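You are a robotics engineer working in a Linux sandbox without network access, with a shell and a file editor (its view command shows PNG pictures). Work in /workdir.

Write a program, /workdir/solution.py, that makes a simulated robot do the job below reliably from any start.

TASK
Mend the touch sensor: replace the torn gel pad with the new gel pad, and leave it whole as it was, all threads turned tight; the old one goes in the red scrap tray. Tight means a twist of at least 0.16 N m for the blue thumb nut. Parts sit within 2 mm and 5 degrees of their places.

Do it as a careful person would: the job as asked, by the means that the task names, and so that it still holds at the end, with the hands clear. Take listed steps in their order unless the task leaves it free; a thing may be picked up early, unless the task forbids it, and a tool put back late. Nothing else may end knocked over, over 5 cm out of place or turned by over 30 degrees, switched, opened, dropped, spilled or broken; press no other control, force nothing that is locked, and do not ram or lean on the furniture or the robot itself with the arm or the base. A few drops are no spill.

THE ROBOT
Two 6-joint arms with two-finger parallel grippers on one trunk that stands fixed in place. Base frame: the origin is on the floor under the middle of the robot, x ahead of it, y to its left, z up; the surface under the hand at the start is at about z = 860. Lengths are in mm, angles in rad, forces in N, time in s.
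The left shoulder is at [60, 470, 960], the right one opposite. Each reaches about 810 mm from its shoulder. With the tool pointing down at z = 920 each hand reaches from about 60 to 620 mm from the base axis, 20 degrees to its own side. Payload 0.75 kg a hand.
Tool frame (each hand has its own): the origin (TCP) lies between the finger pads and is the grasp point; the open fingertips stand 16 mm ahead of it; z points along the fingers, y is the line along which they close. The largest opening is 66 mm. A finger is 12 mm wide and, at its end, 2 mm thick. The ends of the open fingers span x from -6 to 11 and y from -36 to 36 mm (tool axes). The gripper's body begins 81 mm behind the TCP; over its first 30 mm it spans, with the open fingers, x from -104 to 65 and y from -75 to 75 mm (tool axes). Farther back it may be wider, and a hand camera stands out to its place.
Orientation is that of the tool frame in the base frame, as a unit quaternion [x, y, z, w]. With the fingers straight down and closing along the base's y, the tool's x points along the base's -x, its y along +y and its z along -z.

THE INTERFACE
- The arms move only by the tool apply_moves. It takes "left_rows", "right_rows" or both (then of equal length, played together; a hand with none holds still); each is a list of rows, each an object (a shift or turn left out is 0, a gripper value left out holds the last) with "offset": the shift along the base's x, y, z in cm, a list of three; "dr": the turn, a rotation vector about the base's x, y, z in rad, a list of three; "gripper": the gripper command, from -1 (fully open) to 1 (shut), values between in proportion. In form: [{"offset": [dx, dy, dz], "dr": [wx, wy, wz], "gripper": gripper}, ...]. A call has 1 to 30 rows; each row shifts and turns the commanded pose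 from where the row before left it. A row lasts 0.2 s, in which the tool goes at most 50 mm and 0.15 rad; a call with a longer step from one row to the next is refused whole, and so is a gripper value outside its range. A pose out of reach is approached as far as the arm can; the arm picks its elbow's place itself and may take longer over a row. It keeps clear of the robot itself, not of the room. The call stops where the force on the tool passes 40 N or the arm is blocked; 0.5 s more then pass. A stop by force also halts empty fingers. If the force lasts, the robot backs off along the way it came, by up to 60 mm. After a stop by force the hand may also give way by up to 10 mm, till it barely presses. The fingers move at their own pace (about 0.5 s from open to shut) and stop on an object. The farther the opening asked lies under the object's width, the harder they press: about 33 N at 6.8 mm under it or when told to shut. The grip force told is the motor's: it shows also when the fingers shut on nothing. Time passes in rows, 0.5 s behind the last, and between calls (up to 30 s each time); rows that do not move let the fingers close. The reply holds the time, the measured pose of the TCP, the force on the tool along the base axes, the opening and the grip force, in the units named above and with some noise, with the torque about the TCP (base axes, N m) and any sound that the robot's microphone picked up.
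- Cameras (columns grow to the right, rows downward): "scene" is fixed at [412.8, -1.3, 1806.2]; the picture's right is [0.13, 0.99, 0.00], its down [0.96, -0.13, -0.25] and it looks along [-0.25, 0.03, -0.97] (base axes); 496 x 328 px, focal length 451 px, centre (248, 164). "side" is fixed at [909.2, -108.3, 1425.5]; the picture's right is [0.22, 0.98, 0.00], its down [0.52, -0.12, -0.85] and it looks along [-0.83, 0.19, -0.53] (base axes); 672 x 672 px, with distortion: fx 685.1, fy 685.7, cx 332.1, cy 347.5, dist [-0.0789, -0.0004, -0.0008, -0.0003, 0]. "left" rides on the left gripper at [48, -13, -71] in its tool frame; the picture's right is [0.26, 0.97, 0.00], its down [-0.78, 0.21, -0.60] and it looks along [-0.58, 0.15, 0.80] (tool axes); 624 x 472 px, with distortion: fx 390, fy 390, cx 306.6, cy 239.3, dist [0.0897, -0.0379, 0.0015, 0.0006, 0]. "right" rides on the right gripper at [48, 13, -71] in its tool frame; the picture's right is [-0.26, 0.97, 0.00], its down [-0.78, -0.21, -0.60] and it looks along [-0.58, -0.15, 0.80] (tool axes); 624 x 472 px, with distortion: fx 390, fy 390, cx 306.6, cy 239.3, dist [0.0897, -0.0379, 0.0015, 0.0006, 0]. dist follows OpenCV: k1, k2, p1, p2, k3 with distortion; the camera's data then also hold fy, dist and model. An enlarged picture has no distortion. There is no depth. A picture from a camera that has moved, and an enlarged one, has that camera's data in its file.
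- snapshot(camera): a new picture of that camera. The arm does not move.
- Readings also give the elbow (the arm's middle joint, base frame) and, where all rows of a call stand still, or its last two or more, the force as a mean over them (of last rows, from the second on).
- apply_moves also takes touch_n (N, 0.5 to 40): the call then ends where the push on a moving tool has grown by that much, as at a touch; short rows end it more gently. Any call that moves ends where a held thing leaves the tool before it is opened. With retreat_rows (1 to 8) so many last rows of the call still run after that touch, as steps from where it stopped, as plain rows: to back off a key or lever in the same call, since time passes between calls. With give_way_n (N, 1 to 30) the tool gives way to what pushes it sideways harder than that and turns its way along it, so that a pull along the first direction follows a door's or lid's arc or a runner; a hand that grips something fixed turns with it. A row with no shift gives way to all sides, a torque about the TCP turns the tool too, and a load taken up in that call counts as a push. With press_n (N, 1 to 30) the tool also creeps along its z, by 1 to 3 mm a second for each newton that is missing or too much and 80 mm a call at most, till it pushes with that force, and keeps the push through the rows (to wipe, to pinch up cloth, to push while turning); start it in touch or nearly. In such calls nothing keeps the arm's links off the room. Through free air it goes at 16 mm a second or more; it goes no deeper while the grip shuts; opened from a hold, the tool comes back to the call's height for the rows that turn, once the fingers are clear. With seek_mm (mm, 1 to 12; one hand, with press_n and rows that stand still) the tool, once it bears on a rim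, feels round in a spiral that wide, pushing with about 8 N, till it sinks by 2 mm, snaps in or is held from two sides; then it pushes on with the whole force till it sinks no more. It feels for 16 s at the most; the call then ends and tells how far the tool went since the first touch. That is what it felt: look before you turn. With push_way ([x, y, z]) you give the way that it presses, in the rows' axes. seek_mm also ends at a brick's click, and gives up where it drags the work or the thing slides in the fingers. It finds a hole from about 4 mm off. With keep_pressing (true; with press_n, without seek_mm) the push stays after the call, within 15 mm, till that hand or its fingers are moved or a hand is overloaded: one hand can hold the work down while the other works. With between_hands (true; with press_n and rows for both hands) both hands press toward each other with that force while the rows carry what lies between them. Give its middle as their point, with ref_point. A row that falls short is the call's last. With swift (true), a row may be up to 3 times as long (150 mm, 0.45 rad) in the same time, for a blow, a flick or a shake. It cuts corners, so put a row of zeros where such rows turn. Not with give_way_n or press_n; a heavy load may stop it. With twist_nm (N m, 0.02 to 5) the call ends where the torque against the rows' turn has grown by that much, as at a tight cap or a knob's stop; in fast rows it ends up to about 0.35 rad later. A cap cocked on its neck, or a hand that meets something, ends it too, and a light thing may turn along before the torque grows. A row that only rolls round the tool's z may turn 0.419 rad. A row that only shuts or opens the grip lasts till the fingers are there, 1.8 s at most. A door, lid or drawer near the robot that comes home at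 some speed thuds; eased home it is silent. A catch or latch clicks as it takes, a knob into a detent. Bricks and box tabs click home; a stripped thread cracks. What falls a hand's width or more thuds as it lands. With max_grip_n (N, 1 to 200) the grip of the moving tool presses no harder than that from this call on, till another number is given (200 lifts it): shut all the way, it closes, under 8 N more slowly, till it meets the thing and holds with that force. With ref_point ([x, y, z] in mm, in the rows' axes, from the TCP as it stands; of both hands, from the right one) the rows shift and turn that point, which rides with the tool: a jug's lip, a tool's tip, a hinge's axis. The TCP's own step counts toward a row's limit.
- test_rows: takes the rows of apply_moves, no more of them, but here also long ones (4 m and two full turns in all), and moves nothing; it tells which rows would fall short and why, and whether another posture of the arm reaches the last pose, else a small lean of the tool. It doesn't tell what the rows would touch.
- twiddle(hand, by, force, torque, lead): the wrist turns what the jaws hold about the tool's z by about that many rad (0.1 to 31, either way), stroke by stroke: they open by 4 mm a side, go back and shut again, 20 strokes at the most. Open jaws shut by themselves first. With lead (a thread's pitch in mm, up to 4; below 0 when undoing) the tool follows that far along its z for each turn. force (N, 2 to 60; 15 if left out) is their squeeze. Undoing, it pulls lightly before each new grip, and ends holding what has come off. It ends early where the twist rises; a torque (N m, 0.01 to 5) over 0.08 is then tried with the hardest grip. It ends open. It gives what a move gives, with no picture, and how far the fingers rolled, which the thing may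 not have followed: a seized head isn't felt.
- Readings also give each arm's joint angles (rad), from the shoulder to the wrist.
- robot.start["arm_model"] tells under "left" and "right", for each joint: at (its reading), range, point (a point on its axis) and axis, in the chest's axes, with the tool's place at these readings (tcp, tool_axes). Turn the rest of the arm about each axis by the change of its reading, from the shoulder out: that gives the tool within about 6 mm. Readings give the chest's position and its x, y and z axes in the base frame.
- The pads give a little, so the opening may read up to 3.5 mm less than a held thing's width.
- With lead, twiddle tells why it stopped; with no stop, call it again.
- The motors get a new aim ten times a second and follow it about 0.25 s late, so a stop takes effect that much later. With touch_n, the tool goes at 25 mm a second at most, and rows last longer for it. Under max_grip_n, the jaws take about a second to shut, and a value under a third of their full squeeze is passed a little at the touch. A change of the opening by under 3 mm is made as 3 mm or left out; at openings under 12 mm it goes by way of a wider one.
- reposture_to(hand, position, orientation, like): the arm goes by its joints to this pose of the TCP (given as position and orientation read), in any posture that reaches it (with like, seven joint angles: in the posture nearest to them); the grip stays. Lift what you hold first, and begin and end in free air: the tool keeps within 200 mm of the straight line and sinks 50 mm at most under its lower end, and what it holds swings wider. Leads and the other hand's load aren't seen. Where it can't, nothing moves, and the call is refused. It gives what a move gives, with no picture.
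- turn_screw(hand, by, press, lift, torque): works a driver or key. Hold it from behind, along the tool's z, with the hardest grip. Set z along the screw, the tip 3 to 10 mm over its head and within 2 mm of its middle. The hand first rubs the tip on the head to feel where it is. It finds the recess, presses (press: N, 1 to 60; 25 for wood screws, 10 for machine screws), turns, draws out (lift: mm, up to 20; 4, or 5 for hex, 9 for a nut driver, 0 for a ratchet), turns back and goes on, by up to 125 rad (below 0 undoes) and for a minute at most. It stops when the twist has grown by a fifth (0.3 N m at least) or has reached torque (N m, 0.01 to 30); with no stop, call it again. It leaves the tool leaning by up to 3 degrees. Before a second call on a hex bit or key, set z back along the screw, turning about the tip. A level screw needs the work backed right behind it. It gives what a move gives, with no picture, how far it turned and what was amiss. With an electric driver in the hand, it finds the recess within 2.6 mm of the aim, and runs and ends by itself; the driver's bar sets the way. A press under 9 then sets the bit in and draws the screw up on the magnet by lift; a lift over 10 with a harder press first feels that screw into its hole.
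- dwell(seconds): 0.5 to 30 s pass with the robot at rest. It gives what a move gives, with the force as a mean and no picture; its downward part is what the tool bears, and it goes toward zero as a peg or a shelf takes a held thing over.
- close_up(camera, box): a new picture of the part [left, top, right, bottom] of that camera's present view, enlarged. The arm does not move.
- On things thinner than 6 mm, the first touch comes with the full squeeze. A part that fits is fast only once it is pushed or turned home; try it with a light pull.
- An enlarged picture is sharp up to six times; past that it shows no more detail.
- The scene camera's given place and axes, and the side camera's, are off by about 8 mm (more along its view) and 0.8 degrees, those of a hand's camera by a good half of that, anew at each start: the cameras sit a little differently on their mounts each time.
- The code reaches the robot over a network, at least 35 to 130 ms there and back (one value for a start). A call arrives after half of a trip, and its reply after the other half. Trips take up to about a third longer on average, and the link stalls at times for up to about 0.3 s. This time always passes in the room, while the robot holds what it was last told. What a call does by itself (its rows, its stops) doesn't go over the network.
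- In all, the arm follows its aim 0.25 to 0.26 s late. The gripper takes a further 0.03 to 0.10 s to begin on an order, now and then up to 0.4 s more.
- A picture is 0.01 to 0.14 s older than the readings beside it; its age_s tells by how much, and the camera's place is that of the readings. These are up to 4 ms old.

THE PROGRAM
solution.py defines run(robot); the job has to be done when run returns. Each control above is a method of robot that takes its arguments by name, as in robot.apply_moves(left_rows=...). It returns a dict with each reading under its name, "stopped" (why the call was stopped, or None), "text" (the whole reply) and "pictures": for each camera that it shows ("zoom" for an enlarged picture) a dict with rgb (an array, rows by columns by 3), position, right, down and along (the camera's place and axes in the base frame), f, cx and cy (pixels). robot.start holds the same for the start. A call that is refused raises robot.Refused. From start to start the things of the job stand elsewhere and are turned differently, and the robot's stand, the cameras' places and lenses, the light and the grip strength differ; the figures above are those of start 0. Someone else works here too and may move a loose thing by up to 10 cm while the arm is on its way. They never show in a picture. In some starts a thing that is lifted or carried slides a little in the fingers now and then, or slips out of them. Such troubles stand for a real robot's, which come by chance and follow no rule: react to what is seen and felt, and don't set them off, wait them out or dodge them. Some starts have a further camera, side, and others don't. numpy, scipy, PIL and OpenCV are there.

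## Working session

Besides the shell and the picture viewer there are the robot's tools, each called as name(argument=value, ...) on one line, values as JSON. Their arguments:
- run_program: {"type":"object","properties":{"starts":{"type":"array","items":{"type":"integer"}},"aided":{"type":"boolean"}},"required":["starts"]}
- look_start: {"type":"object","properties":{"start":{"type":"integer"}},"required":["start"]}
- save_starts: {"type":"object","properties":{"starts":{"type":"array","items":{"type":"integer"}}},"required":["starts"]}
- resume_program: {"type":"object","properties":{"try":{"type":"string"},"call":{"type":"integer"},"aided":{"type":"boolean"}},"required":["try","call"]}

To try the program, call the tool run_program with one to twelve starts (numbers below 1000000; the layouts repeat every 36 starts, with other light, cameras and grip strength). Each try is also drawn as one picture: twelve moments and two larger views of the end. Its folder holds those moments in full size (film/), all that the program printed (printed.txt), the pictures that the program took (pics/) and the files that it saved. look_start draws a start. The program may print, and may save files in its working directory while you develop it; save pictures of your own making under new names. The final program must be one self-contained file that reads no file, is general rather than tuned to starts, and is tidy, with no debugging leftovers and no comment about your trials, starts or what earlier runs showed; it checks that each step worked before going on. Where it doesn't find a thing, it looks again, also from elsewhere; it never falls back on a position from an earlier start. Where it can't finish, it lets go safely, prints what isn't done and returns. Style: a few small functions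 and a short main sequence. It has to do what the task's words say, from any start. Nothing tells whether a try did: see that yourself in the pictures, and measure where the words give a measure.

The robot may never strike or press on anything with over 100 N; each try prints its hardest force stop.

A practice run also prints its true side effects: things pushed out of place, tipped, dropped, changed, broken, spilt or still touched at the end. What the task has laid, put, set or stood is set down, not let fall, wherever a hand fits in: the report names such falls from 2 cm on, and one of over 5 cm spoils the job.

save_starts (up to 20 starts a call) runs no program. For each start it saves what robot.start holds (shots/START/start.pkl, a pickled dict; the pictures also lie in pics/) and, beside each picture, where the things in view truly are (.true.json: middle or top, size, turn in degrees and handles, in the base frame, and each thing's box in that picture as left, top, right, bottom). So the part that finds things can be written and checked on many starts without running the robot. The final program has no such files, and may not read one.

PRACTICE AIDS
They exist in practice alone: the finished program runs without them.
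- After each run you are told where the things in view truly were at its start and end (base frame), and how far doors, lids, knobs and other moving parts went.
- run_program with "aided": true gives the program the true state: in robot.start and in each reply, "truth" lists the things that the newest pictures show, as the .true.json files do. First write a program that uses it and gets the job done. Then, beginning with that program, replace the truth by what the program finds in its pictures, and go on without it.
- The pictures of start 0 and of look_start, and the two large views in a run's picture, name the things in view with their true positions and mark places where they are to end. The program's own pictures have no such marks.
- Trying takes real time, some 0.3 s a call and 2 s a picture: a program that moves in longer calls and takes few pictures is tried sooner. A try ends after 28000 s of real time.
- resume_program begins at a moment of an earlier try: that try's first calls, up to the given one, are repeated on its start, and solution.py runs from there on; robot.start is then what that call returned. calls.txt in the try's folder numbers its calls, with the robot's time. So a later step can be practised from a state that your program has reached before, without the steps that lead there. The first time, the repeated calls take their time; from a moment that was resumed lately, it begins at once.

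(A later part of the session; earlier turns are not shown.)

```bash
cd /workdir; ls; ls dev runs runs/009_start0; cat dev/core.py
```

```text
dev
m_scene0.png
m_scene1.png
m_scene2.png
mont.py
pics
reach.py
runs
shots
solution.py
start0
summ.py
t.png
tile.py
dev:
a2.py
a3.py
core.py
ctl.py
dbg.py
dims.py
e1.py
e2.py
e3.py
e4.py
e5.py
e6.py
f1.py
mounts.pkl
roll.pkl
shapes.py
v1.py
v2.py
v3.py
v4.py
v5.py
v6.py
v7.py
vis.py
xlib.py

runs:
003_start0
004_start0
005_start0
005_start4
006_start27
006_start28
007_start6
007_start8
008_start6
009_start0

runs/009_start0:
001_look.jpg
001_look.pkl
002_look.jpg
002_look.pkl
003_look.jpg
003_look.pkl
004_around.jpg
004_around.pkl
005_side_around.jpg
006_side_tw.jpg
007_side_tw.jpg
008_side_tw.jpg
009_side_tw.jpg
010_side_tw.jpg
011_side_tw.jpg
012_side_tw.jpg
013_side_tw.jpg
014_after.jpg
014_after.pkl
015_up.jpg
015_up.pkl
016_side_up.jpg
calls.txt
film
film.png
log.txt
pics
printed.txt
solution.py
import cv2
import numpy as np
from scipy.spatial.transform import Rotation

inv, norm = np.linalg.inv, np.linalg.norm
TABLE = 860.0
DOWN = np.diag([-1.0, 1.0, -1.0])
TIP = 16.0


# ---------------------------------------------------------------- geometry

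def turn(vector):
    return Rotation.from_rotvec(vector).as_matrix()


def pose(position=(0, 0, 0), rotation=np.eye(3)):
    T = np.eye(4)
    T[:3, :3], T[:3, 3] = rotation, position
    return T


def level(position, yaw=0.0):
    return pose(position, turn([0, 0, yaw]))


def yaw_of(T):
    return np.arctan2(T[1, 0], T[0, 0])


def apply(T, points):
    return np.asarray(points, float) @ T[:3, :3].T + T[:3, 3]


def shifted(T, step):
    """T moved by a shift and, if six numbers are given, turned about its own origin."""
    return pose(T[:3, 3] + step[:3], turn(step[3:]) @ T[:3, :3] if len(step) > 3 else T[:3, :3])


def step_to(goal, T):
    return np.r_[goal[:3, 3] - T[:3, 3], Rotation.from_matrix(goal[:3, :3] @ T[:3, :3].T).as_rotvec()]


def grid(*axes):
    return np.stack(np.meshgrid(*axes), -1).reshape(-1, len(axes))


# ---------------------------------------------------------------- shapes

def box(length, width, radius=0.0):
    angle = np.linspace(0, np.pi / 2, 4 if radius else 1)
    corner = np.c_[length / 2 - radius + radius * np.cos(angle), width / 2 - radius + radius * np.sin(angle)]
    return np.vstack([corner, (corner * [-1, 1])[::-1], -corner, (corner * [1, -1])[::-1]])


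def disc(diameter, x=0.0):
    angle = np.arange(24) * np.pi / 12
    return np.c_[x + diameter / 2 * np.cos(angle), diameter / 2 * np.sin(angle)]


class Prism:
    """A convex outline between two heights; `shown` names its top, bottom and upright edges that can be seen."""

    def __init__(self, outline, bottom, top, shown="tbu", solid=True, name=""):
        self.outline, self.bottom, self.top, self.shown, self.solid = outline, bottom, top, shown, solid
        self.name = name
        sides = np.roll(outline, -1, 0) - outline
        self.run = np.r_[0, np.cumsum(norm(sides, axis=1))]
        self.way = np.c_[sides / norm(sides, axis=1)[:, None], np.zeros(len(sides))]
        self.normal = np.vstack([np.cross(self.way, [0, 0, 1]), [0, 0, 1], [0, 0, -1]])
        self.offset = np.r_[(self.normal[:-2, :2] * outline).sum(1), top, -bottom]
        self.corners = np.vstack([np.c_[outline, np.full(len(outline), z)] for z in (bottom, top)])

    def edges(self, eye, gap):
        """Rows of point and direction along the edges that face the eye."""
        facing = (self.normal @ eye > self.offset)[:-2]
        run = np.arange(gap / 2, self.run[-1], gap)
        side = np.searchsorted(self.run, run) - 1
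        ring = np.c_[self.corners[side] + self.way[side] * (run - self.run[side])[:, None], self.way[side]]
        rows = [np.zeros((0, 6))]
        if "t" in self.shown:
            rows.append(ring + [0, 0, self.top - self.bottom, 0, 0, 0])
        if "b" in self.shown:
            rows.append(ring[facing[side]])
        if "u" in self.shown:
            for x, y in self.outline[facing != np.roll(facing, 1)]:
                rows.append([[x, y, z, 0, 0, 1] for z in np.arange(self.bottom + gap / 2, self.top, gap)])
        return np.vstack(rows)

    def hides(self, eye, points):
        rate = (points - eye) @ self.normal.T + 1e-9
        cut = (self.offset - 0.2 - self.normal @ eye) / rate
        return self.solid & (np.where(rate < 0, cut, 0).max(1) < np.where(rate > 0, cut, 1).min(1).clip(max=1))


class Finger:
    """One finger's outline in the tool frame, as the hand's camera sees it."""

    def __init__(self, side, opening):
        tip = np.array([[-1.2, 0, TIP], [8.6, 0, TIP], [8.6, 2.07, TIP], [-1.2, 2.07, TIP]])
        root = tip + 45 * np.array([[-0.37, 0.104, -1], [0.204, 0.104, -1], [0.204, 0.438, -1], [-0.37, 0.438, -1]])
        self.corners = (np.vstack([tip, root]) + [0, opening / 2, 0]) * [1, side, 1]

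    def edges(self, eye, gap):
        rows = []
        for a, b, part in ((0, 1, 0.9), (0, 4, 0.8), (2, 6, 0.55)):
            length = norm(self.corners[b] - self.corners[a])
            way = (self.corners[b] - self.corners[a]) / length
            rows += [np.r_[self.corners[a] + way * run, way] for run in np.arange(1.2, part * length, gap)]
        return np.array(rows)

    def hides(self, eye, points):
        return np.zeros(len(points), bool)


def fingers(opening):
    return [Finger(-1, opening), Finger(1, opening)]


def visible_edges(shape, eye, gap):
    rows = np.vstack([part.edges(eye, gap) for part in shape])
    return rows[~np.any([part.hides(eye, rows[:, :3]) for part in shape], 0)]


# ---------------------------------------------------------------- seeing

class View:
    """A picture, with the pose of the camera that took it."""

    def __init__(self, picture, place=None):
        self.rgb = picture["rgb"]
        self.place = camera_place(picture) if place is None else place
        self.focal = np.array([picture["f"], picture.get("fy", picture["f"])])
        self.centre = np.array([picture["cx"], picture["cy"]]) - 0.5
        self.distortion = np.array(picture.get("dist", np.zeros(5)), float)
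        self.tone = cv2.GaussianBlur(np.log(self.rgb.astype(np.float32) + 15), (0, 0), 0.7)
        self.free = np.ones(self.rgb.shape[:2], np.uint8)

    def project(self, points):
        local = apply(inv(self.place), points)
        x, y = np.moveaxis(local[..., :2] / local[..., 2:].clip(min=5), -1, 0)
        k1, k2, p1, p2, k3 = self.distortion
        r = np.minimum(x * x + y * y, 1.5)
        gain = 1 + k1 * r + k2 * r ** 2 + k3 * r ** 3
        bent = [x * gain + 2 * p1 * x * y + p2 * (r + 2 * x * x), y * gain + p1 * (r + 2 * y * y) + 2 * p2 * x * y]
        return np.stack(bent, -1) * self.focal + self.centre

    def on_plane(self, pixels, z):
        flat = (np.asarray(pixels, float) - self.centre) / self.focal
        flat = cv2.undistortPoints(flat.reshape(-1, 1, 2), np.eye(3), self.distortion).reshape(-1, 2)
        rays = np.c_[flat, np.ones(len(flat))] @ self.place[:3, :3].T
        return self.place[:3, 3] + rays * (z - self.place[2, 3]) / rays[:, 2:]

    def cover(self, shape, T, margin=4):
        """Leave out of later fits what this shape hides."""
        for part in shape:
            hull = cv2.convexHull(self.project(apply(T, part.corners)).clip(-9999, 9999).astype(np.int32))
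            cv2.fillConvexPoly(self.free, hull, 0)
            cv2.polylines(self.free, [hull], True, 0, 2 * margin)

    def read(self, image, pixels, outside=cv2.BORDER_REPLICATE):
        pixels = pixels.astype(np.float32)
        return cv2.remap(image, pixels[..., 0], pixels[..., 1], cv2.INTER_LINEAR, borderMode=outside)

    def outline(self, shape, T, gap):
        """The shape's edge points in its own frame, their pixels, the normals there, and which are in sight."""
        rows = visible_edges(shape, apply(inv(T), self.place[:3, 3]), gap)
        pixels = self.project(apply(T, rows[:, :3]))
        way = self.project(apply(T, rows[:, :3] + 0.1 * rows[:, 3:])) - pixels
        normals = way[:, ::-1] * [-1, 1] / (norm(way, axis=1)[:, None] + 1e-9)
        return rows[:, :3], pixels, normals, self.read(self.free, pixels[None], cv2.BORDER_CONSTANT)[0] > 0

    def edge_near(self, pixels, normals, span):
        """Offset and strength of the best edge within span pixels along each normal."""
        run = np.arange(-span - 1, span + 1.1, 0.5)
        line = pixels[:, None] + normals[:, None] * run[:, None]
        profile = np.mean([self.read(self.tone, line + k * normals[:, None, ::-1] * [1, -1]) for k in (-1.5, 0, 1.5)], 0)
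        rise = norm(profile[:, 2:] - profile[:, :-2], axis=2)
        before, at, after, run = rise[:, :-2], rise[:, 1:-1], rise[:, 2:], run[2:-2]
        score = (at >= np.maximum(before, after)) * np.minimum(at, 0.12 + 0.2 * at) * np.exp(-0.8 * (run / span) ** 2)
        best = np.arange(len(pixels)), score.argmax(1)
        fine = 0.25 * (before - after)[best] / np.minimum((before - 2 * at + after)[best], -1e-6)
        return run[best[1]] + fine.clip(-0.5, 0.5), at[best] * (score[best] > 0)

    def search(self, shape, T, shifts, yaws=(0.0,), keep=3):
        """The few poses, among these shifts and turns of T, whose outline lies best on the picture's edges."""
        soft = cv2.GaussianBlur(self.tone, (0, 0), 1.5)
        found = []
        for yaw in yaws:
            start = T @ level((0, 0, 0), yaw)
            points, _, normals, _ = self.outline(shape, start, 3.0)
            pixels = self.project(apply(start, points) + shifts[:, None])
            contrast = norm(self.read(soft, pixels + 3 * normals) - self.read(soft, pixels - 3 * normals), axis=2)
            free = self.read(self.free, pixels, cv2.BORDER_CONSTANT)
            score = np.where(free, contrast.clip(max=0.5), 0.15).mean(1)
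            found += [(score[i], shifted(start, shifts[i])) for i in np.argsort(-score)[:keep]]
        return [T for _, T in sorted(found, key=lambda item: -item[0])[:keep]]

    def fit(self, shape, start, doubt, spans=(8, 5, 3, 2)):
        """Pull the outline onto the picture's edges; gives the pose and the share of the outline that matches."""
        change, prior = np.zeros(6), np.diag(1 / np.square(doubt))
        for span in spans:
            T = shifted(start, change)
            points, pixels, normals, seen = self.outline(shape, T, 1.2)
            if seen.sum() < 25:
                return T, 0.0
            points, pixels, normals = points[seen], pixels[seen], normals[seen]
            offset, strength = self.edge_near(pixels, normals, span)
            trust = ((strength - 0.03) / 0.08).clip(0, 1)
            slope = np.stack([((self.project(apply(shifted(T, d), points)) - pixels) * normals).sum(1) / d.sum()
                              for d in np.diag([0.01] * 3 + [1e-4] * 3)], 1)
            for width in np.geomspace(span, max(span / 5, 0.6), 6):
                weight = trust / (1 + (offset / width) ** 2) ** 2 / (2 * width) ** 2
                step = np.linalg.solve(slope.T @ (slope * weight[:, None]) + prior,
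                                       slope.T @ (weight * offset) - prior @ change)
                change, offset = change + step, offset - slope @ step
        self.debug = (pixels + normals * (slope @ step)[:, None], (abs(offset) < 1) & (trust > 0.3))
        return shifted(start, change), np.mean((abs(offset) < 1) & (trust > 0.3))

    def locate(self, shape, T, doubt, shifts, yaws=(0.0,)):
        fits = [self.fit(shape, start, doubt) for start in self.search(shape, T, shifts, yaws) + [T]]
        return max(fits, key=lambda fit: fit[1])


def camera_place(picture):
    axes = np.array([picture["right"], picture["down"], picture["along"]]).T
    return pose(picture["position"], Rotation.from_matrix(axes).as_matrix())


def spread(reach, pitch):
    run = np.arange(-reach, reach + 0.01, pitch)
    return grid(run, run, [0.0])


# ---------------------------------------------------------------- the hands

class Hand:
    """One arm. Its poses are the readings, with the skew that its camera finds taken out of the orientation."""

    def __init__(self, robot, side):
        self.robot, self.side = robot, side
        self.shoulder = np.add(robot.start["arm_model"][side]["point"][1], robot.start["chest position"])
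        self.skew, self.mount, self.reply = np.eye(3), None, robot.start
        self.told_mount = inv(self.pose) @ camera_place(robot.start["pictures"][side])

    def reading(self, name):
        return np.array(self.reply[f"{self.side}_{name}"])

    @property
    def pose(self):
        return pose(self.reading("position"), self.skew @ Rotation.from_quat(self.reading("orientation")).as_matrix())

    def rows(self, rows, **options):
        for i in range(0, len(rows), 30):
            self.reply = self.robot.apply_moves(**{self.side + "_rows": rows[i:i + 30]}, **options)
            if self.reply["stopped"]:
                break

    def shift(self, step, pace=25.0, rest=1, **options):
        step = np.r_[step, 0, 0, 0][:6]
        step[3:] = self.skew.T @ step[3:]
        count = int(max(norm(step[:3]) / pace, norm(step[3:]) / 0.13)) + 1
        unit = np.array([0.1] * 3 + [0.001] * 3)
        parts = np.diff(np.round(np.linspace(0, step, count + 1) / unit) * unit, axis=0)
        rows = [{"offset": list(part[:3] / 10), "dr": list(part[3:])} for part in parts]
        self.rows(rows + [{"offset": [0, 0, 0]}] * rest, **options)

    def move(self, goal, pace=25.0):
        self.shift(step_to(goal, self.pose), pace, rest=2)

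    def settle(self, goal, within=0.5, tries=12):
        """Creep up on a pose against the joints' friction."""
        for k in range(tries):
            miss = step_to(goal, self.pose)
            wrong = np.repeat([norm(miss[:2]) > within, abs(miss[2]) > 2, norm(miss[3:]) > 0.012], [2, 1, 3])
            if not wrong.any():
                return k
            self.shift(miss * wrong * [0.7, 0.7, 0.8, 0.7, 0.7, 0.7], 8, rest=0)
        return tries

    def jaws(self, opening, **options):
        self.rows([{"gripper": 1 - opening / 33}], **options)

    def view(self):
        picture = self.robot.snapshot(camera=self.side)["pictures"][self.side]
        jaws = fingers(float(self.reading("gripper_width")))
        if self.mount is None:
            view = View(picture, self.told_mount)
            shifts = grid(*[np.arange(-9, 9.1, 1.2)] * 2, np.arange(-18, 18.1, 2)) @ self.told_mount[:3, :3].T
            T, match = view.locate(jaws, pose(), [8, 8, 8, 0.006, 0.006, 0.006], shifts)
            self.mount = inv(T) @ self.told_mount
            note(self.side, "mount", T[:3, 3], match)
        view = View(picture, self.pose @ self.mount)
        view.cover(jaws, self.pose)
        return view
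```

```bash
cd /workdir; cat dev/dbg.py dev/shapes.py dev/e6.py; cat runs/009_start0/log.txt; cat tile.py
```

```text
import pickle
np.set_printoptions(precision=2,suppress=True,linewidth=200)
_log=open('log.txt','w'); _n=[0]
def note(*a): print(*[round(float(x),2) if isinstance(x,(float,np.floating)) else x for x in a],file=_log,flush=True)
def state(h,tag=''): note(tag,'t',h.reply['t'],'p',h.pose[:3,3],'tilt',np.degrees(h.pose[:2,2]),'f',h.reading('contact_force'),'tq',h.reading('wrist_torque'),'w',h.reading('gripper_width'),'gf',h.reading('finger_force'),'q6',h.reading('joint angles')[6],h.reply['stopped'] or '')
def extra(r): return ' | '.join(l for l in r['text'].split('\n') if not l.startswith(('left','right','chest','t:')))
def keep(h,view,tag,**more):
    _n[0]+=1; name=f'{_n[0]:03d}_{tag}'
    pickle.dump(dict(rgb=view.rgb,place=view.place,focal=view.focal,centre=view.centre,dist=view.distortion,free=view.free,tool=h.pose,w=float(h.reading('gripper_width')),side=h.side,mount=h.mount,skew=h.skew,**more),open(name+'.pkl','wb'))
    im=view.rgb[:,:,::-1].copy()
    if hasattr(view,'debug'):
        for (u,v),g in zip(*view.debug):
            if 0<=u<im.shape[1]-1 and 0<=v<im.shape[0]-1: im[int(u+.5),int(v+.5)]=(0,255,255) if g else (0,0,255)
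    cv2.imwrite(name+'.jpg',im,[1,95])
def side(robot,p,tag,half=65):
    pic=robot.start['pictures'].get('side')
    if 'cam' not in side.__dict__: side.cam=pic or robot.snapshot(camera='side')['pictures']['side']
    u,v=View(side.cam).project(np.array([p],float))[0]; u=np.clip(u,half,672-half); v=np.clip(v,half,672-half)
    r=robot.close_up(camera='side',box=[int(u-half),int(v-half),int(u+half),int(v+half)]); _n[0]+=1
    cv2.imwrite(f'{_n[0]:03d}_side_{tag}.jpg',r['pictures']['zoom']['rgb'][:,:,::-1],[1,95])
    if 'truth' in r: note('   truth',[(t['name'][:9],t['centre'],t['yaw'],t['tilt']) for t in r['truth'] if t['name'] in('sensor body','bezel','blue thumb nut','gel pad','torn gel pad')])
    return r
def thing(r,name): return [t for t in r['truth'] if t['name']==name]
STUD = 43.0
def nut_shape(x=0.0, z=0.0):
    return [Prism(disc(21.8, x), z + 4.3, z + 13), Prism(disc(6.5, x), z, z + 13, "t", False)]
def bezel_shape(z=0.0):
    return [Prism(box(110, 44, 12), z + 0.5, z + 8), Prism(box(26.4, 21.4), z, z + 8, "t", False)]
BODY = [Prism(box(124, 84.2), 0, 16, "t"), Prism(box(51.2, 42, 2), 16, 54, "bu")] + [Prism(disc(10, x), 16, 66, "u") for x in (-STUD, STUD)]
WHOLE = BODY + bezel_shape(66) + nut_shape(-STUD, 74) + nut_shape(STUD, 74)
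def sight(h, shape, T, reach=3, yaws=(0,), tag='look', tilt=0.02):
    v=h.view(); S,q=v.locate(shape,T,[10,10,10,tilt,tilt,.1],spread(reach,1.5),yaws)
    fix=turn(np.cross(S[:3,2],[0,0,1])); p=h.pose[:3,3]; keep(h,v,tag,T=S)
    h.skew=fix@h.skew; S2=pose(p+fix@(S[:3,3]-p),fix@S[:3,:3])
    note(tag,'q',q,'p',S2[:3,3],'yaw',np.degrees(yaw_of(S2)),'tilt',np.degrees(S[:2,2]))
    return level(S2[:3,3],yaw_of(S2))
def above(S,x,z,yaw=np.pi/2,y=0): return S@level([x,y,z+TIP],yaw)@pose(rotation=DOWN)
def run(robot):
    L=Hand(robot,'left'); R=Hand(robot,'right'); R.move(pose([300,-400,1100],DOWN))
    b=thing(robot.start,'sensor body')[0]; S=level(b['centre'][:2]+[TABLE],np.radians(b['yaw']))
    L.move(above(S,0,150)); S=sight(L,WHOLE,S,24,np.radians([-6,-3,0,3,6]),tilt=.1)
    L.move(above(S,0,130)); S=sight(L,WHOLE,S)
    for x in(-STUD,):
        L.move(above(S,x,110)); note(L.settle(above(S,x,105))); S=sight(L,WHOLE,S); state(L)
        L.jaws(34)
        L.move(above(S,x,90),8); note(L.settle(above(S,x,90))); state(L)
        L.move(above(S,x,78),4); note(L.settle(above(S,x,78))); state(L); keep(L,L.view(),'around'); side(robot,apply(S,[x,0,80]),'around',40)
        for k in range(8):
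            L.reply=robot.twiddle(hand='left',by=-6.3,force=20,torque=0.5,lead=-1.0); state(L,'tw'); note(extra(L.reply)); side(robot,apply(S,[x,0,80]),'tw',40)
            if L.reading('finger_force')>5: break
        keep(L,L.view(),'after')
        L.shift([0,0,40]); state(L); keep(L,L.view(),'up');  side(robot,apply(S,[x,0,90]),'up',40)
left mount [-2.36 -0.99  3.64] 1.0
look q 0.89 p [326.68  56.92 856.36] yaw -113.75 tilt [-2.83 -3.  ]
look q 0.94 p [326.66  57.26 857.39] yaw -113.93 tilt [-0.08 -0.02]
2
look q 0.86 p [324.61  59.97 857.28] yaw -114.84 tilt [0.51 0.82]
 t 10.9 p [344.5  96.3 977. ] tilt [0.43 1.19] f [ 5.2 -6.7  0.9] tq [0.11 0.12 0.01] w 66.0 gf 0.1 q6 0.54 
7
 t 18.7 p [342.5  99.4 964.7] tilt [0.2  0.05] f [-0.2  0.5 -1. ] tq [ 0.08 -0.04 -0.01] w 34.0 gf 0.0 q6 0.52 
5
 t 24.3 p [342.7  99.  950.4] tilt [-0.09 -0.25] f [-0.9  0.6  0.4] tq [-0.09 -0.03  0.  ] w 34.0 gf 0.0 q6 0.51 
   truth [('sensor bo', [323.0, 59.0, 900.0], -112.0, 0), ('gel pad', [405.0, 241.0, 873.0], -85.0, 0), ('bezel', [323.0, 59.0, 930.0], -112.0, 0), ('blue thum', [338.0, 99.0, 940.0], -112.0, 0), ('blue thum', [307.0, 19.0, 940.0], -112.0, 0), ('torn gel ', [323.0, 59.0, 923.0], -112.0, 0)]
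tw t 77.3 p [343.   99.1 952.7] tilt [-0.39  0.4 ] f [ 1.8 -4.3  1.3] tq [0.11 0.11 0.07] w 34.0 gf 0.1 q6 2.35 
fingers rolled: -6.301 | strokes: 6
   truth [('sensor bo', [323.0, 59.0, 900.0], -112.0, 0), ('gel pad', [405.0, 241.0, 873.0], -85.0, 0), ('bezel', [322.0, 59.0, 930.0], -111.0, 1), ('blue thum', [339.0, 99.0, 941.0], -116.0, 0), ('blue thum', [307.0, 19.0, 940.0], -112.0, 0), ('torn gel ', [323.0, 59.0, 923.0], -111.0, 0)]
tw t 108.5 p [342.   99.9 952.6] tilt [-0.43  0.97] f [ 0.7 -1.4  1.9] tq [0.13 0.1  0.01] w 32.0 gf 0.0 q6 2.36 
fingers rolled: -6.301 | strokes: 3
   truth [('sensor bo', [322.0, 59.0, 900.0], -111.0, 0), ('gel pad', [405.0, 241.0, 873.0], -85.0, 0), ('bezel', [322.0, 60.0, 930.0], -110.0, 1), ('blue thum', [338.0, 100.0, 942.0], -119.0, 0), ('blue thum', [307.0, 19.0, 940.0], -111.0, 0), ('torn gel ', [322.0, 60.0, 923.0], -110.0, 0)]
tw t 140.5 p [341.9 100.2 953.7] tilt [-0.43  0.98] f [ 0.4  0.5 -0.8] tq [ 0.02  0.09 -0.02] w 32.0 gf 0.1 q6 2.36 
fingers rolled: -6.301 | strokes: 3
   truth [('sensor bo', [322.0, 60.0, 900.0], -111.0, 0), ('gel pad', [405.0, 241.0, 873.0], -85.0, 0), ('bezel', [322.0, 60.0, 930.0], -110.0, 1), ('blue thum', [338.0, 100.0, 943.0], -118.0, 0), ('blue thum', [307.0, 19.0, 940.0], -111.0, 0), ('torn gel ', [322.0, 60.0, 923.0], -110.0, 0)]
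tw t 178.6 p [341.8  99.2 953.7] tilt [-0.48  1.22] f [ 0.5 -1.2  0.7] tq [0.09 0.11 0.07] w 52.0 gf 0.1 q6 2.36 
fingers rolled: -6.301 | strokes: 3
   truth [('sensor bo', [322.0, 60.0, 900.0], -111.0, 0), ('gel pad', [405.0, 241.0, 873.0], -85.0, 0), ('bezel', [322.0, 60.0, 930.0], -110.0, 1), ('blue thum', [338.0, 100.0, 944.0], -119.0, 0), ('blue thum', [307.0, 19.0, 940.0], -111.0, 0), ('torn gel ', [322.0, 60.0, 923.0], -110.0, 0)]
tw t 227.9 p [341.9 100.4 955.2] tilt [-0.48  1.26] f [ 0.9 -1.7  1.3] tq [ 0.1   0.11 -0.01] w 32.0 gf 0.0 q6 2.5 
fingers rolled: -6.301 | strokes: 5
   truth [('sensor bo', [323.0, 60.0, 900.0], -111.0, 0), ('gel pad', [405.0, 241.0, 873.0], -85.0, 0), ('bezel', [322.0, 60.0, 930.0], -110.0, 1), ('blue thum', [338.0, 100.0, 945.0], -113.0, 0), ('blue thum', [307.0, 20.0, 940.0], -111.0, 0), ('torn gel ', [322.0, 60.0, 923.0], -110.0, 0)]
tw t 259.2 p [341.9 100.  958.3] tilt [-0.89  1.84] f [ 1.4 -1.5  1.2] tq [0.1  0.08 0.  ] w 32.0 gf 0.1 q6 2.5 
fingers rolled: -6.301 | strokes: 3
   truth [('sensor bo', [323.0, 60.0, 900.0], -111.0, 0), ('gel pad', [405.0, 241.0, 873.0], -85.0, 0), ('bezel', [322.0, 60.0, 930.0], -110.0, 1), ('blue thum', [338.0, 100.0, 946.0], -111.0, 0), ('blue thum', [307.0, 20.0, 940.0], -111.0, 0), ('torn gel ', [322.0, 60.0, 923.0], -110.0, 0)]
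tw t 327.1 p [341.4  99.  965.2] tilt [-0.7   1.82] f [ 1.2 -2.8  1. ] tq [0.13 0.09 0.01] w 32.2 gf 0.1 q6 2.49 
fingers rolled: -6.301 | strokes: 6
   truth [('sensor bo', [323.0, 60.0, 900.0], -110.0, 0), ('gel pad', [405.0, 241.0, 873.0], -85.0, 0), ('bezel', [322.0, 60.0, 930.0], -109.0, 1), ('blue thum', [337.0, 101.0, 946.0], -118.0, 0), ('blue thum', [308.0, 20.0, 940.0], -110.0, 0), ('torn gel ', [322.0, 61.0, 923.0], -110.0, 0)]
tw t 395.1 p [341.6  98.5 965.1] tilt [-1.09  2.02] f [ 1.6 -2.8  1.3] tq [ 0.12  0.08 -0.02] w 65.5 gf 0.1 q6 2.63 
fingers rolled: -3.438 | strokes: 3
   truth [('sensor bo', [322.0, 61.0, 900.0], -110.0, 0), ('gel pad', [405.0, 241.0, 873.0], -85.0, 0), ('bezel', [322.0, 61.0, 930.0], -109.0, 1), ('blue thum', [337.0, 102.0, 946.0], 108.0, 0), ('blue thum', [308.0, 20.0, 940.0], -110.0, 0), ('torn gel ', [322.0, 61.0, 923.0], -109.0, 0)]
 t 396.4 p [341.8  98.  998.8] tilt [-1.54  2.89] f [-1.7  1.2 -3. ] tq [-0.13 -0.07 -0.01] w 65.5 gf 0.2 q6 2.63 
   truth [('sensor bo', [322.0, 61.0, 900.0], -110.0, 0), ('gel pad', [405.0, 241.0, 873.0], -85.0, 0), ('bezel', [322.0, 61.0, 930.0], -109.0, 1), ('blue thum', [337.0, 102.0, 946.0], 108.0, 0), ('blue thum', [308.0, 20.0, 940.0], -110.0, 0), ('torn gel ', [322.0, 61.0, 923.0], -109.0, 0)]
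import sys,cv2,numpy as np
def tile(files,out,cols=2,w=624,h=472):
    ims=[]
    for f in files:
        im=cv2.imread(f) if isinstance(f,str) else f
        s=min(w/im.shape[1],h/im.shape[0]); im=cv2.resize(im,None,fx=s,fy=s,interpolation=cv2.INTER_AREA if s<1 else cv2.INTER_CUBIC)
        c=np.zeros((h,w,3),np.uint8); c[:im.shape[0],:im.shape[1]]=im[:h,:w]
        if isinstance(f,str): cv2.putText(c,f.split('/')[-1][:-4],(4,16),0,0.5,(0,255,255),1)
        ims.append(c)
    while len(ims)%cols: ims.append(np.zeros((h,w,3),np.uint8))
    cv2.imwrite(out,np.vstack([np.hstack(ims[i:i+cols]) for i in range(0,len(ims),cols)]))
if __name__=='__main__':
    cols=int(sys.argv[1]); w=int(sys.argv[2])
    tile(sys.argv[3:],'/workdir/t.png',cols,w,int(w*472/624))
```

```bash
cd /workdir; python3 tile.py 4 420 runs/009_start0/00[45]*.jpg runs/009_start0/006*.jpg runs/009_start0/01[1-6]*.jpg runs/009_start0/003*.jpg runs/009_start0/002*.jpg; cat runs/009_start0/calls.txt | tail -40
```

```text
7 10.1 s apply_moves
8 10.9 s apply_moves
9 10.9 s snapshot
10 12.0 s apply_moves
11 13.3 s apply_moves
12 14.1 s apply_moves
13 14.9 s apply_moves
14 15.6 s apply_moves
15 16.4 s apply_moves
16 17.2 s apply_moves
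17 17.9 s apply_moves
18 18.7 s apply_moves
19 20.5 s apply_moves
20 21.2 s apply_moves
21 22.0 s apply_moves
22 22.8 s apply_moves
23 23.5 s apply_moves
24 24.3 s apply_moves
25 24.3 s snapshot
26 24.4 s close_up
27 77.3 s twiddle
28 77.4 s close_up
29 108.5 s twiddle
30 108.6 s close_up
31 140.5 s twiddle
32 140.6 s close_up
33 178.6 s twiddle
34 178.6 s close_up
35 227.9 s twiddle
36 227.9 s close_up
37 259.2 s twiddle
38 259.3 s close_up
39 327.1 s twiddle
40 327.2 s close_up
41 395.1 s twiddle
42 395.2 s close_up
43 395.2 s snapshot
44 396.4 s apply_moves
45 396.5 s snapshot
46 396.5 s close_up
```

View /workdir/t.png

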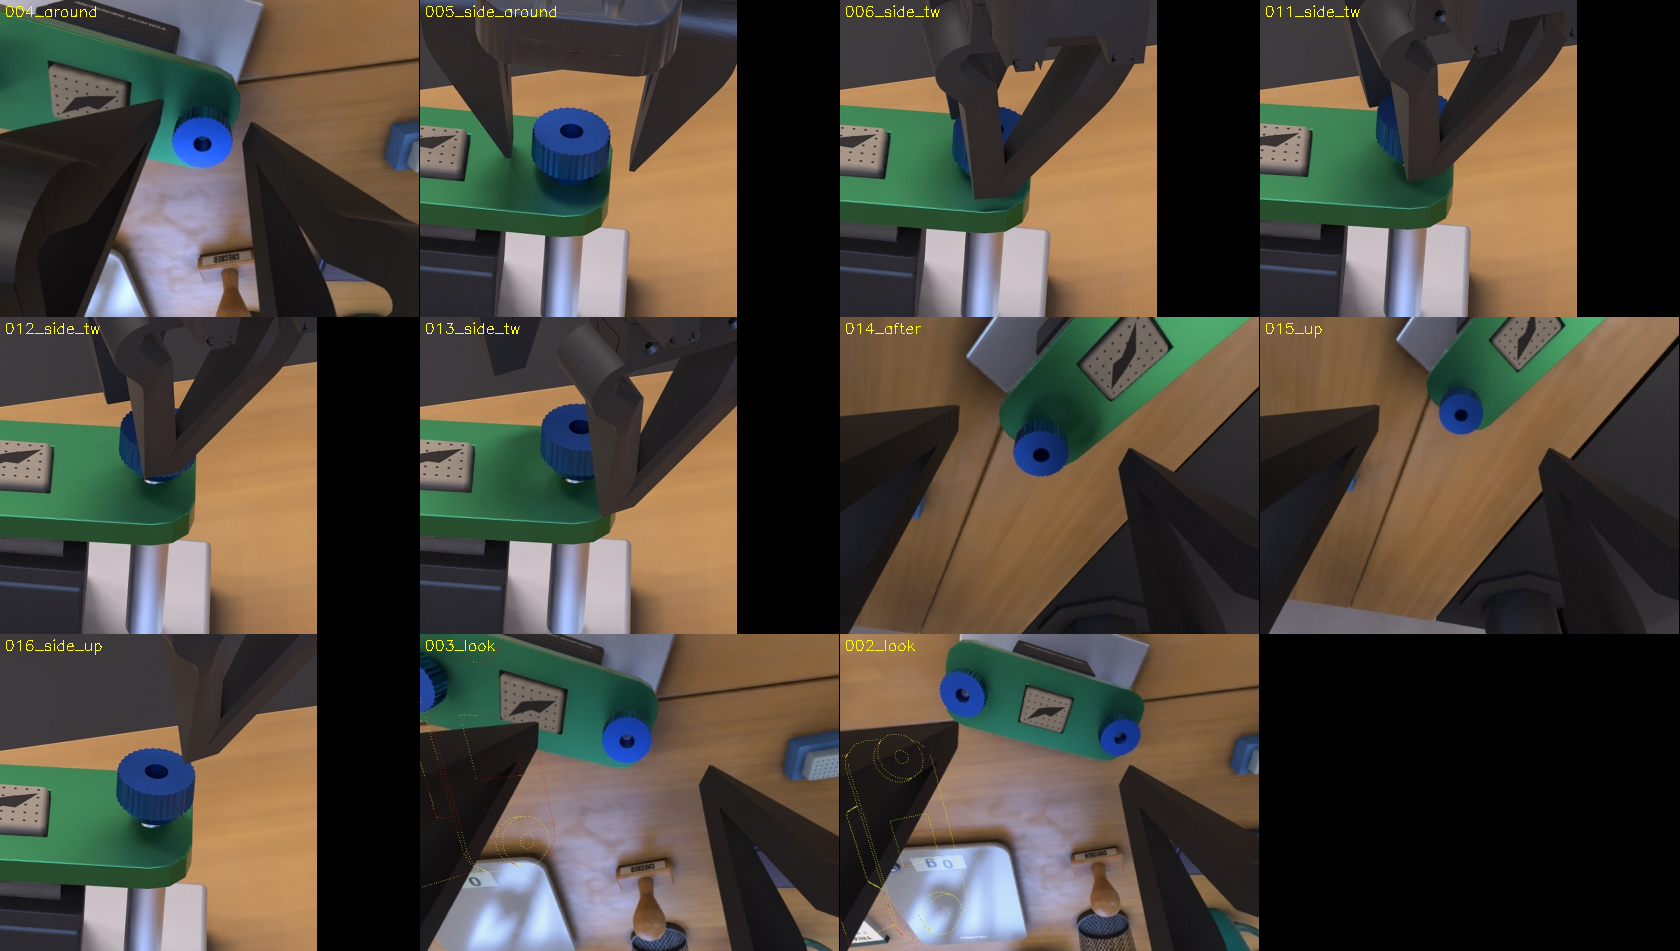

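```bash
cd /workdir; cat reach.py; python3 reach.py; cat dev/xlib.py | head -80
```

```text
import json,pickle,glob,numpy as np
for i in range(36):
    s=pickle.load(open(f'shots/{i}/start.pkl','rb'))
    th={}
    for f in glob.glob(f'shots/{i}/pics/*.true.json'):
        for t in json.load(open(f))['things']:
            th.setdefault(t['name'],t)
    b=th['sensor body']; c=np.array(b['centre'][:2]); a=np.radians(b['yaw']); u=np.array([np.cos(a),np.sin(a)])
    tray=th.get('scrap tray',{}).get('centre') or th.get('red scrap tray',{}).get('top')
    o=f'{i:2d} '
    for h in ['left','right']:
        sh=np.array(s['arm_model'][h]['point'][1][:2])
        d=lambda p: int(np.linalg.norm(np.array(p[:2])-sh))
        o+=f"{h} {sh} nuts {d(c+43*u)} {d(c-43*u)} mid {d(c)} pad {d(th['gel pad']['centre'])} tray {d(tray) if tray else None} | "
    print(o,tray)
 0 left [ 60. 470.] nuts 514 464 mid 487 pad 414 tray 706 | right [  60. -470.] nuts 547 633 mid 590 pad 790 tray 363 |  [298.0, -195.0, 873.0]
 1 left [ 60. 470.] nuts 492 470 mid 479 pad 316 tray 624 | right [  60. -470.] nuts 611 696 mid 653 pad 833 tray 526 |  [390.0, -60.0, 873.0]
 2 left [ 60. 470.] nuts 556 537 mid 545 pad 393 tray 638 | right [  60. -470.] nuts 623 709 mid 666 pad 758 tray 462 |  [342.0, -103.0, 873.0]
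 3 left [ 60. 470.] nuts 555 530 mid 541 pad 416 tray 619 | right [  60. -470.] nuts 641 726 mid 684 pad 802 tray 483 |  [346.0, -80.0, 873.0]
 4 left [ 60. 470.] nuts 529 466 mid 497 pad 447 tray 660 | right [  60. -470.] nuts 642 714 mid 677 pad 593 tray 446 |  [344.0, -126.0, 873.0]
 5 left [ 60. 470.] nuts 427 468 mid 446 pad 475 tray 669 | right [  60. -470.] nuts 723 791 mid 757 pad 918 tray 624 |  [504.0, -31.0, 864.0]
 6 left [ 60. 470.] nuts 651 566 mid 609 pad 474 tray 779 | right [  60. -470.] nuts 520 562 mid 540 pad 743 tray 470 |  [449.0, -205.0, 873.0]
 7 left [ 60. 470.] nuts 593 510 mid 551 pad 475 tray 700 | right [  60. -470.] nuts 573 620 mid 596 pad 713 tray 364 |  [294.0, -190.0, 873.0]
 8 left [ 60. 470.] nuts 669 583 mid 626 pad 483 tray 765 | right [  60. -470.] nuts 515 545 mid 528 pad 704 tray 395 |  [373.0, -229.0, 873.0]
 9 left [ 60. 470.] nuts 454 424 mid 437 pad 356 tray 570 | right [  60. -470.] nuts 590 674 mid 632 pad 776 tray 477 |  [290.0, -52.0, 873.0]
10 left [ 60. 470.] nuts 556 512 mid 533 pad 456 tray 696 | right [  60. -470.] nuts 497 583 mid 540 pad 701 tray 396 |  [324.0, -174.0, 873.0]
11 left [ 60. 470.] nuts 536 486 mid 510 pad 493 tray 692 | right [  60. -470.] nuts 546 631 mid 588 pad 760 tray 460 |  [383.0, -142.0, 873.0]
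12 left [ 60. 470.] nuts 517 474 mid 494 pad 370 tray 628 | right [  60. -470.] nuts 701 780 mid 741 pad 845 tray 648 |  [492.0, 14.0, 873.0]
13 left [ 60. 470.] nuts 565 481 mid 523 pad 471 tray 663 | right [  60. -470.] nuts 726 747 mid 735 pad 840 tray 524 |  [419.0, -88.0, 873.0]
14 left [ 60. 470.] nuts 662 610 mid 635 pad 549 tray 826 | right [  60. -470.] nuts 496 576 mid 536 pad 658 tray 421 |  [431.0, -269.0, 873.0]
15 left [ 60. 470.] nuts 516 432 mid 474 pad 371 tray 591 | right [  60. -470.] nuts 624 676 mid 649 pad 802 tray 496 |  [332.0, -55.0, 873.0]
16 left [ 60. 470.] nuts 567 485 mid 526 pad 483 tray 649 | right [  60. -470.] nuts 680 672 mid 674 pad 825 tray 526 |  [411.0, -77.0, 873.0]
17 left [ 60. 470.] nuts 571 487 mid 529 pad 458 tray 745 | right [  60. -470.] nuts 611 621 mid 614 pad 738 tray 421 |  [384.0, -201.0, 873.0]
18 left [ 60. 470.] nuts 564 478 mid 521 pad 448 tray 716 | right [  60. -470.] nuts 517 566 mid 541 pad 689 tray 354 |  [297.0, -206.0, 873.0]
19 left [ 60. 470.] nuts 491 490 mid 489 pad 386 tray 658 | right [  60. -470.] nuts 701 786 mid 743 pad 935 tray 570 |  [454.0, -57.0, 873.0]
20 left [ 60. 470.] nuts 601 534 mid 567 pad 482 tray 687 | right [  60. -470.] nuts 645 707 mid 676 pad 765 tray 524 |  [436.0, -105.0, 873.0]
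21 left [ 60. 470.] nuts 610 528 mid 569 pad 475 tray 720 | right [  60. -470.] nuts 621 665 mid 642 pad 750 tray 491 |  [431.0, -148.0, 873.0]
22 left [ 60. 470.] nuts 544 460 mid 502 pad 379 tray 706 | right [  60. -470.] nuts 619 664 mid 640 pad 714 tray 451 |  [385.0, -157.0, 873.0]
23 left [ 60. 470.] nuts 527 542 mid 533 pad 401 tray 678 | right [  60. -470.] nuts 624 703 mid 663 pad 885 tray 445 |  [358.0, -139.0, 873.0]
24 left [ 60. 470.] nuts 526 448 mid 487 pad 396 tray 626 | right [  60. -470.] nuts 752 729 mid 740 pad 846 tray 619 |  [469.0, -5.0, 873.0]
25 left [ 60. 470.] nuts 561 477 mid 519 pad 518 tray 740 | right [  60. -470.] nuts 531 562 mid 545 pad 705 tray 410 |  [371.0, -202.0, 873.0]
26 left [ 60. 470.] nuts 397 333 mid 364 pad 287 tray 515 | right [  60. -470.] nuts 695 773 mid 733 pad 876 tray 583 |  [344.0, 40.0, 864.0]
27 left [ 60. 470.] nuts 547 472 mid 509 pad 583 tray 707 | right [  60. -470.] nuts 501 579 mid 540 pad 593 tray 473 |  [406.0, -147.0, 873.0]
28 left [ 60. 470.] nuts 589 507 mid 548 pad 357 tray 723 | right [  60. -470.] nuts 469 539 mid 503 pad 759 tray 388 |  [338.0, -198.0, 873.0]
29 left [ 60. 470.] nuts 512 433 mid 473 pad 385 tray 590 | right [  60. -470.] nuts 692 742 mid 716 pad 816 tray 564 |  [395.0, -16.0, 873.0]
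30 left [ 60. 470.] nuts 481 395 mid 438 pad 281 tray 532 | right [  60. -470.] nuts 708 735 mid 720 pad 868 tray 508 |  [284.0, -13.0, 864.0]
31 left [ 60. 470.] nuts 417 409 mid 411 pad 427 tray 605 | right [  60. -470.] nuts 619 696 mid 657 pad 847 tray 499 |  [349.0, -62.0, 864.0]
32 left [ 60. 470.] nuts 466 427 mid 445 pad 321 tray 550 | right [  60. -470.] nuts 690 774 mid 732 pad 726 tray 590 |  [383.0, 24.0, 864.0]
33 left [ 60. 470.] nuts 456 390 mid 422 pad 376 tray 588 | right [  60. -470.] nuts 677 750 mid 713 pad 900 tray 522 |  [355.0, -39.0, 873.0]
34 left [ 60. 470.] nuts 367 338 mid 350 pad 633 tray 545 | right [  60. -470.] nuts 698 784 mid 741 pad 560 tray 520 |  [311.0, -14.0, 864.0]
35 left [ 60. 470.] nuts 457 418 mid 436 pad 278 tray 596 | right [  60. -470.] nuts 710 792 mid 751 pad 796 tray 503 |  [344.0, -54.0, 864.0]
import numpy as np, cv2, time, pickle
from scipy.spatial.transform import Rotation as Rot
np.set_printoptions(precision=2,suppress=True,linewidth=200)
DOWN=np.diag([-1.,1.,-1.])
def Rz(a): return Rot.from_rotvec([0,0,a]).as_matrix()
def rv(R): return Rot.from_matrix(R).as_rotvec()
def Rv(v): return Rot.from_rotvec(v).as_matrix()
class Arm:
    def __init__(s,robot,side):
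        s.robot=robot; s.side=side; s.take(robot.start); s.cp=s.p.copy(); s.cR=s.R.copy(); s.n=0
    def take(s,r):
        s.r=r; s.p=np.array(r[s.side+'_position']); s.R=Rot.from_quat(r[s.side+'_orientation']).as_matrix()
        s.f=np.array(r[s.side+'_contact_force']); s.tq=np.array(r[s.side+'_wrist_torque']); s.w=r[s.side+'_gripper_width']; s.q=np.array(r[s.side+'_joint angles'])
        return r
    def rows(s,rows,**k):
        return s.take(s.robot.apply_moves(**{s.side+'_rows':rows},**k))
    def go(s,p,R=None,step=20,still=0,g=None,**k):
        R=s.cR if R is None else R
        d=np.array(p,float)-s.cp; w=rv(R@s.cR.T)
        n=int(max(1,np.ceil(np.linalg.norm(d)/step),np.ceil(np.linalg.norm(w)/0.14)))
        row={'offset':list(d/n/10),'dr':list(w/n)}
        if g is not None: row['gripper']=g
        rows=[row]*n+[{'offset':[0,0,0]}]*still
        for i in range(0,len(rows),30): r=s.rows(rows[i:i+30],**k)
        s.cp=np.array(p,float); s.cR=R
        return r
    def show(s,t=''):
        print(t,'t',s.r['t'],'p',s.p,'err',s.p-s.cp,'rot',np.degrees(rv(s.R@s.cR.T)),'f',s.f,'tq',s.tq,'w',s.w,'gf',s.r[s.side+'_finger_force'],s.r['stopped'] or '')
    def snap(s,name,cam=None,box=None):
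        r=s.robot.snapshot(camera=cam or s.side) if box is None else s.robot.close_up(camera=cam or s.side,box=box)
        pic=list(r['pictures'].values())[0]
        pickle.dump({'pic':pic,'r':{k:v for k,v in s.r.items() if k not in('pictures',)},'r2':{k:v for k,v in r.items() if k not in('pictures',)},'cp':s.cp,'cR':s.cR},open(name+'.pkl','wb'))
        cv2.imwrite(name+'.png',pic['rgb'][:,:,::-1])
        return r
def thing(r,name): return [t for t in r['truth'] if t['name']==name]
LIVE=[0,1,3,4,5,6]
class Kin:
    def __init__(s,start,side):
        m=start['arm_model'][side]; s.at=np.array(m['at'])[LIVE]
        s.pt=np.array(m['point'])[LIVE]+[0,0,960.]; s.ax=np.array(m['axis'])[LIVE]; s.ax/=np.linalg.norm(s.ax,axis=1)[:,None]
        s.tcp=np.array(m['tcp'])+[0,0,960.]; s.R=Rot.from_matrix(np.array(m['tool_axes']).T).as_matrix()
    def fk(s,q):
        R=np.eye(3); t=np.zeros(3); A=[];P=[]
        for i in range(6):
            A.append(R@s.ax[i]); P.append(R@s.pt[i]+t)
            Ri=Rv(s.ax[i]*(q[i]-s.at[i])); t=t+R@(s.pt[i]-Ri@s.pt[i]); R=R@Ri
        p=R@s.tcp+t; A=np.array(A); P=np.array(P)
        return p,R@s.R,np.vstack([np.cross(A,p-P).T,A.T])
    def ik(s,p,R,q):
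        q=np.array(q,float)
        for _ in range(30):
            p0,R0,J=s.fk(q); e=np.r_[p-p0,rv(R@R0.T)]
            d=np.linalg.solve(J,e); d*=min(1,0.3/max(abs(d).max(),1e-9)); q+=d
            if abs(d).max()<1e-6: break
        return q
LOG=[]
def log(a,tag=''):
    LOG.append({'tag':tag,'side':a.side,'r':{k:v for k,v in a.r.items() if k not in('pictures',)},'cp':a.cp.copy(),'cR':a.cR.copy()})
def dump(robot): pickle.dump({'log':LOG,'start':{k:v for k,v in robot.start.items() if k!='pictures'}},open('log.pkl','wb'))
```

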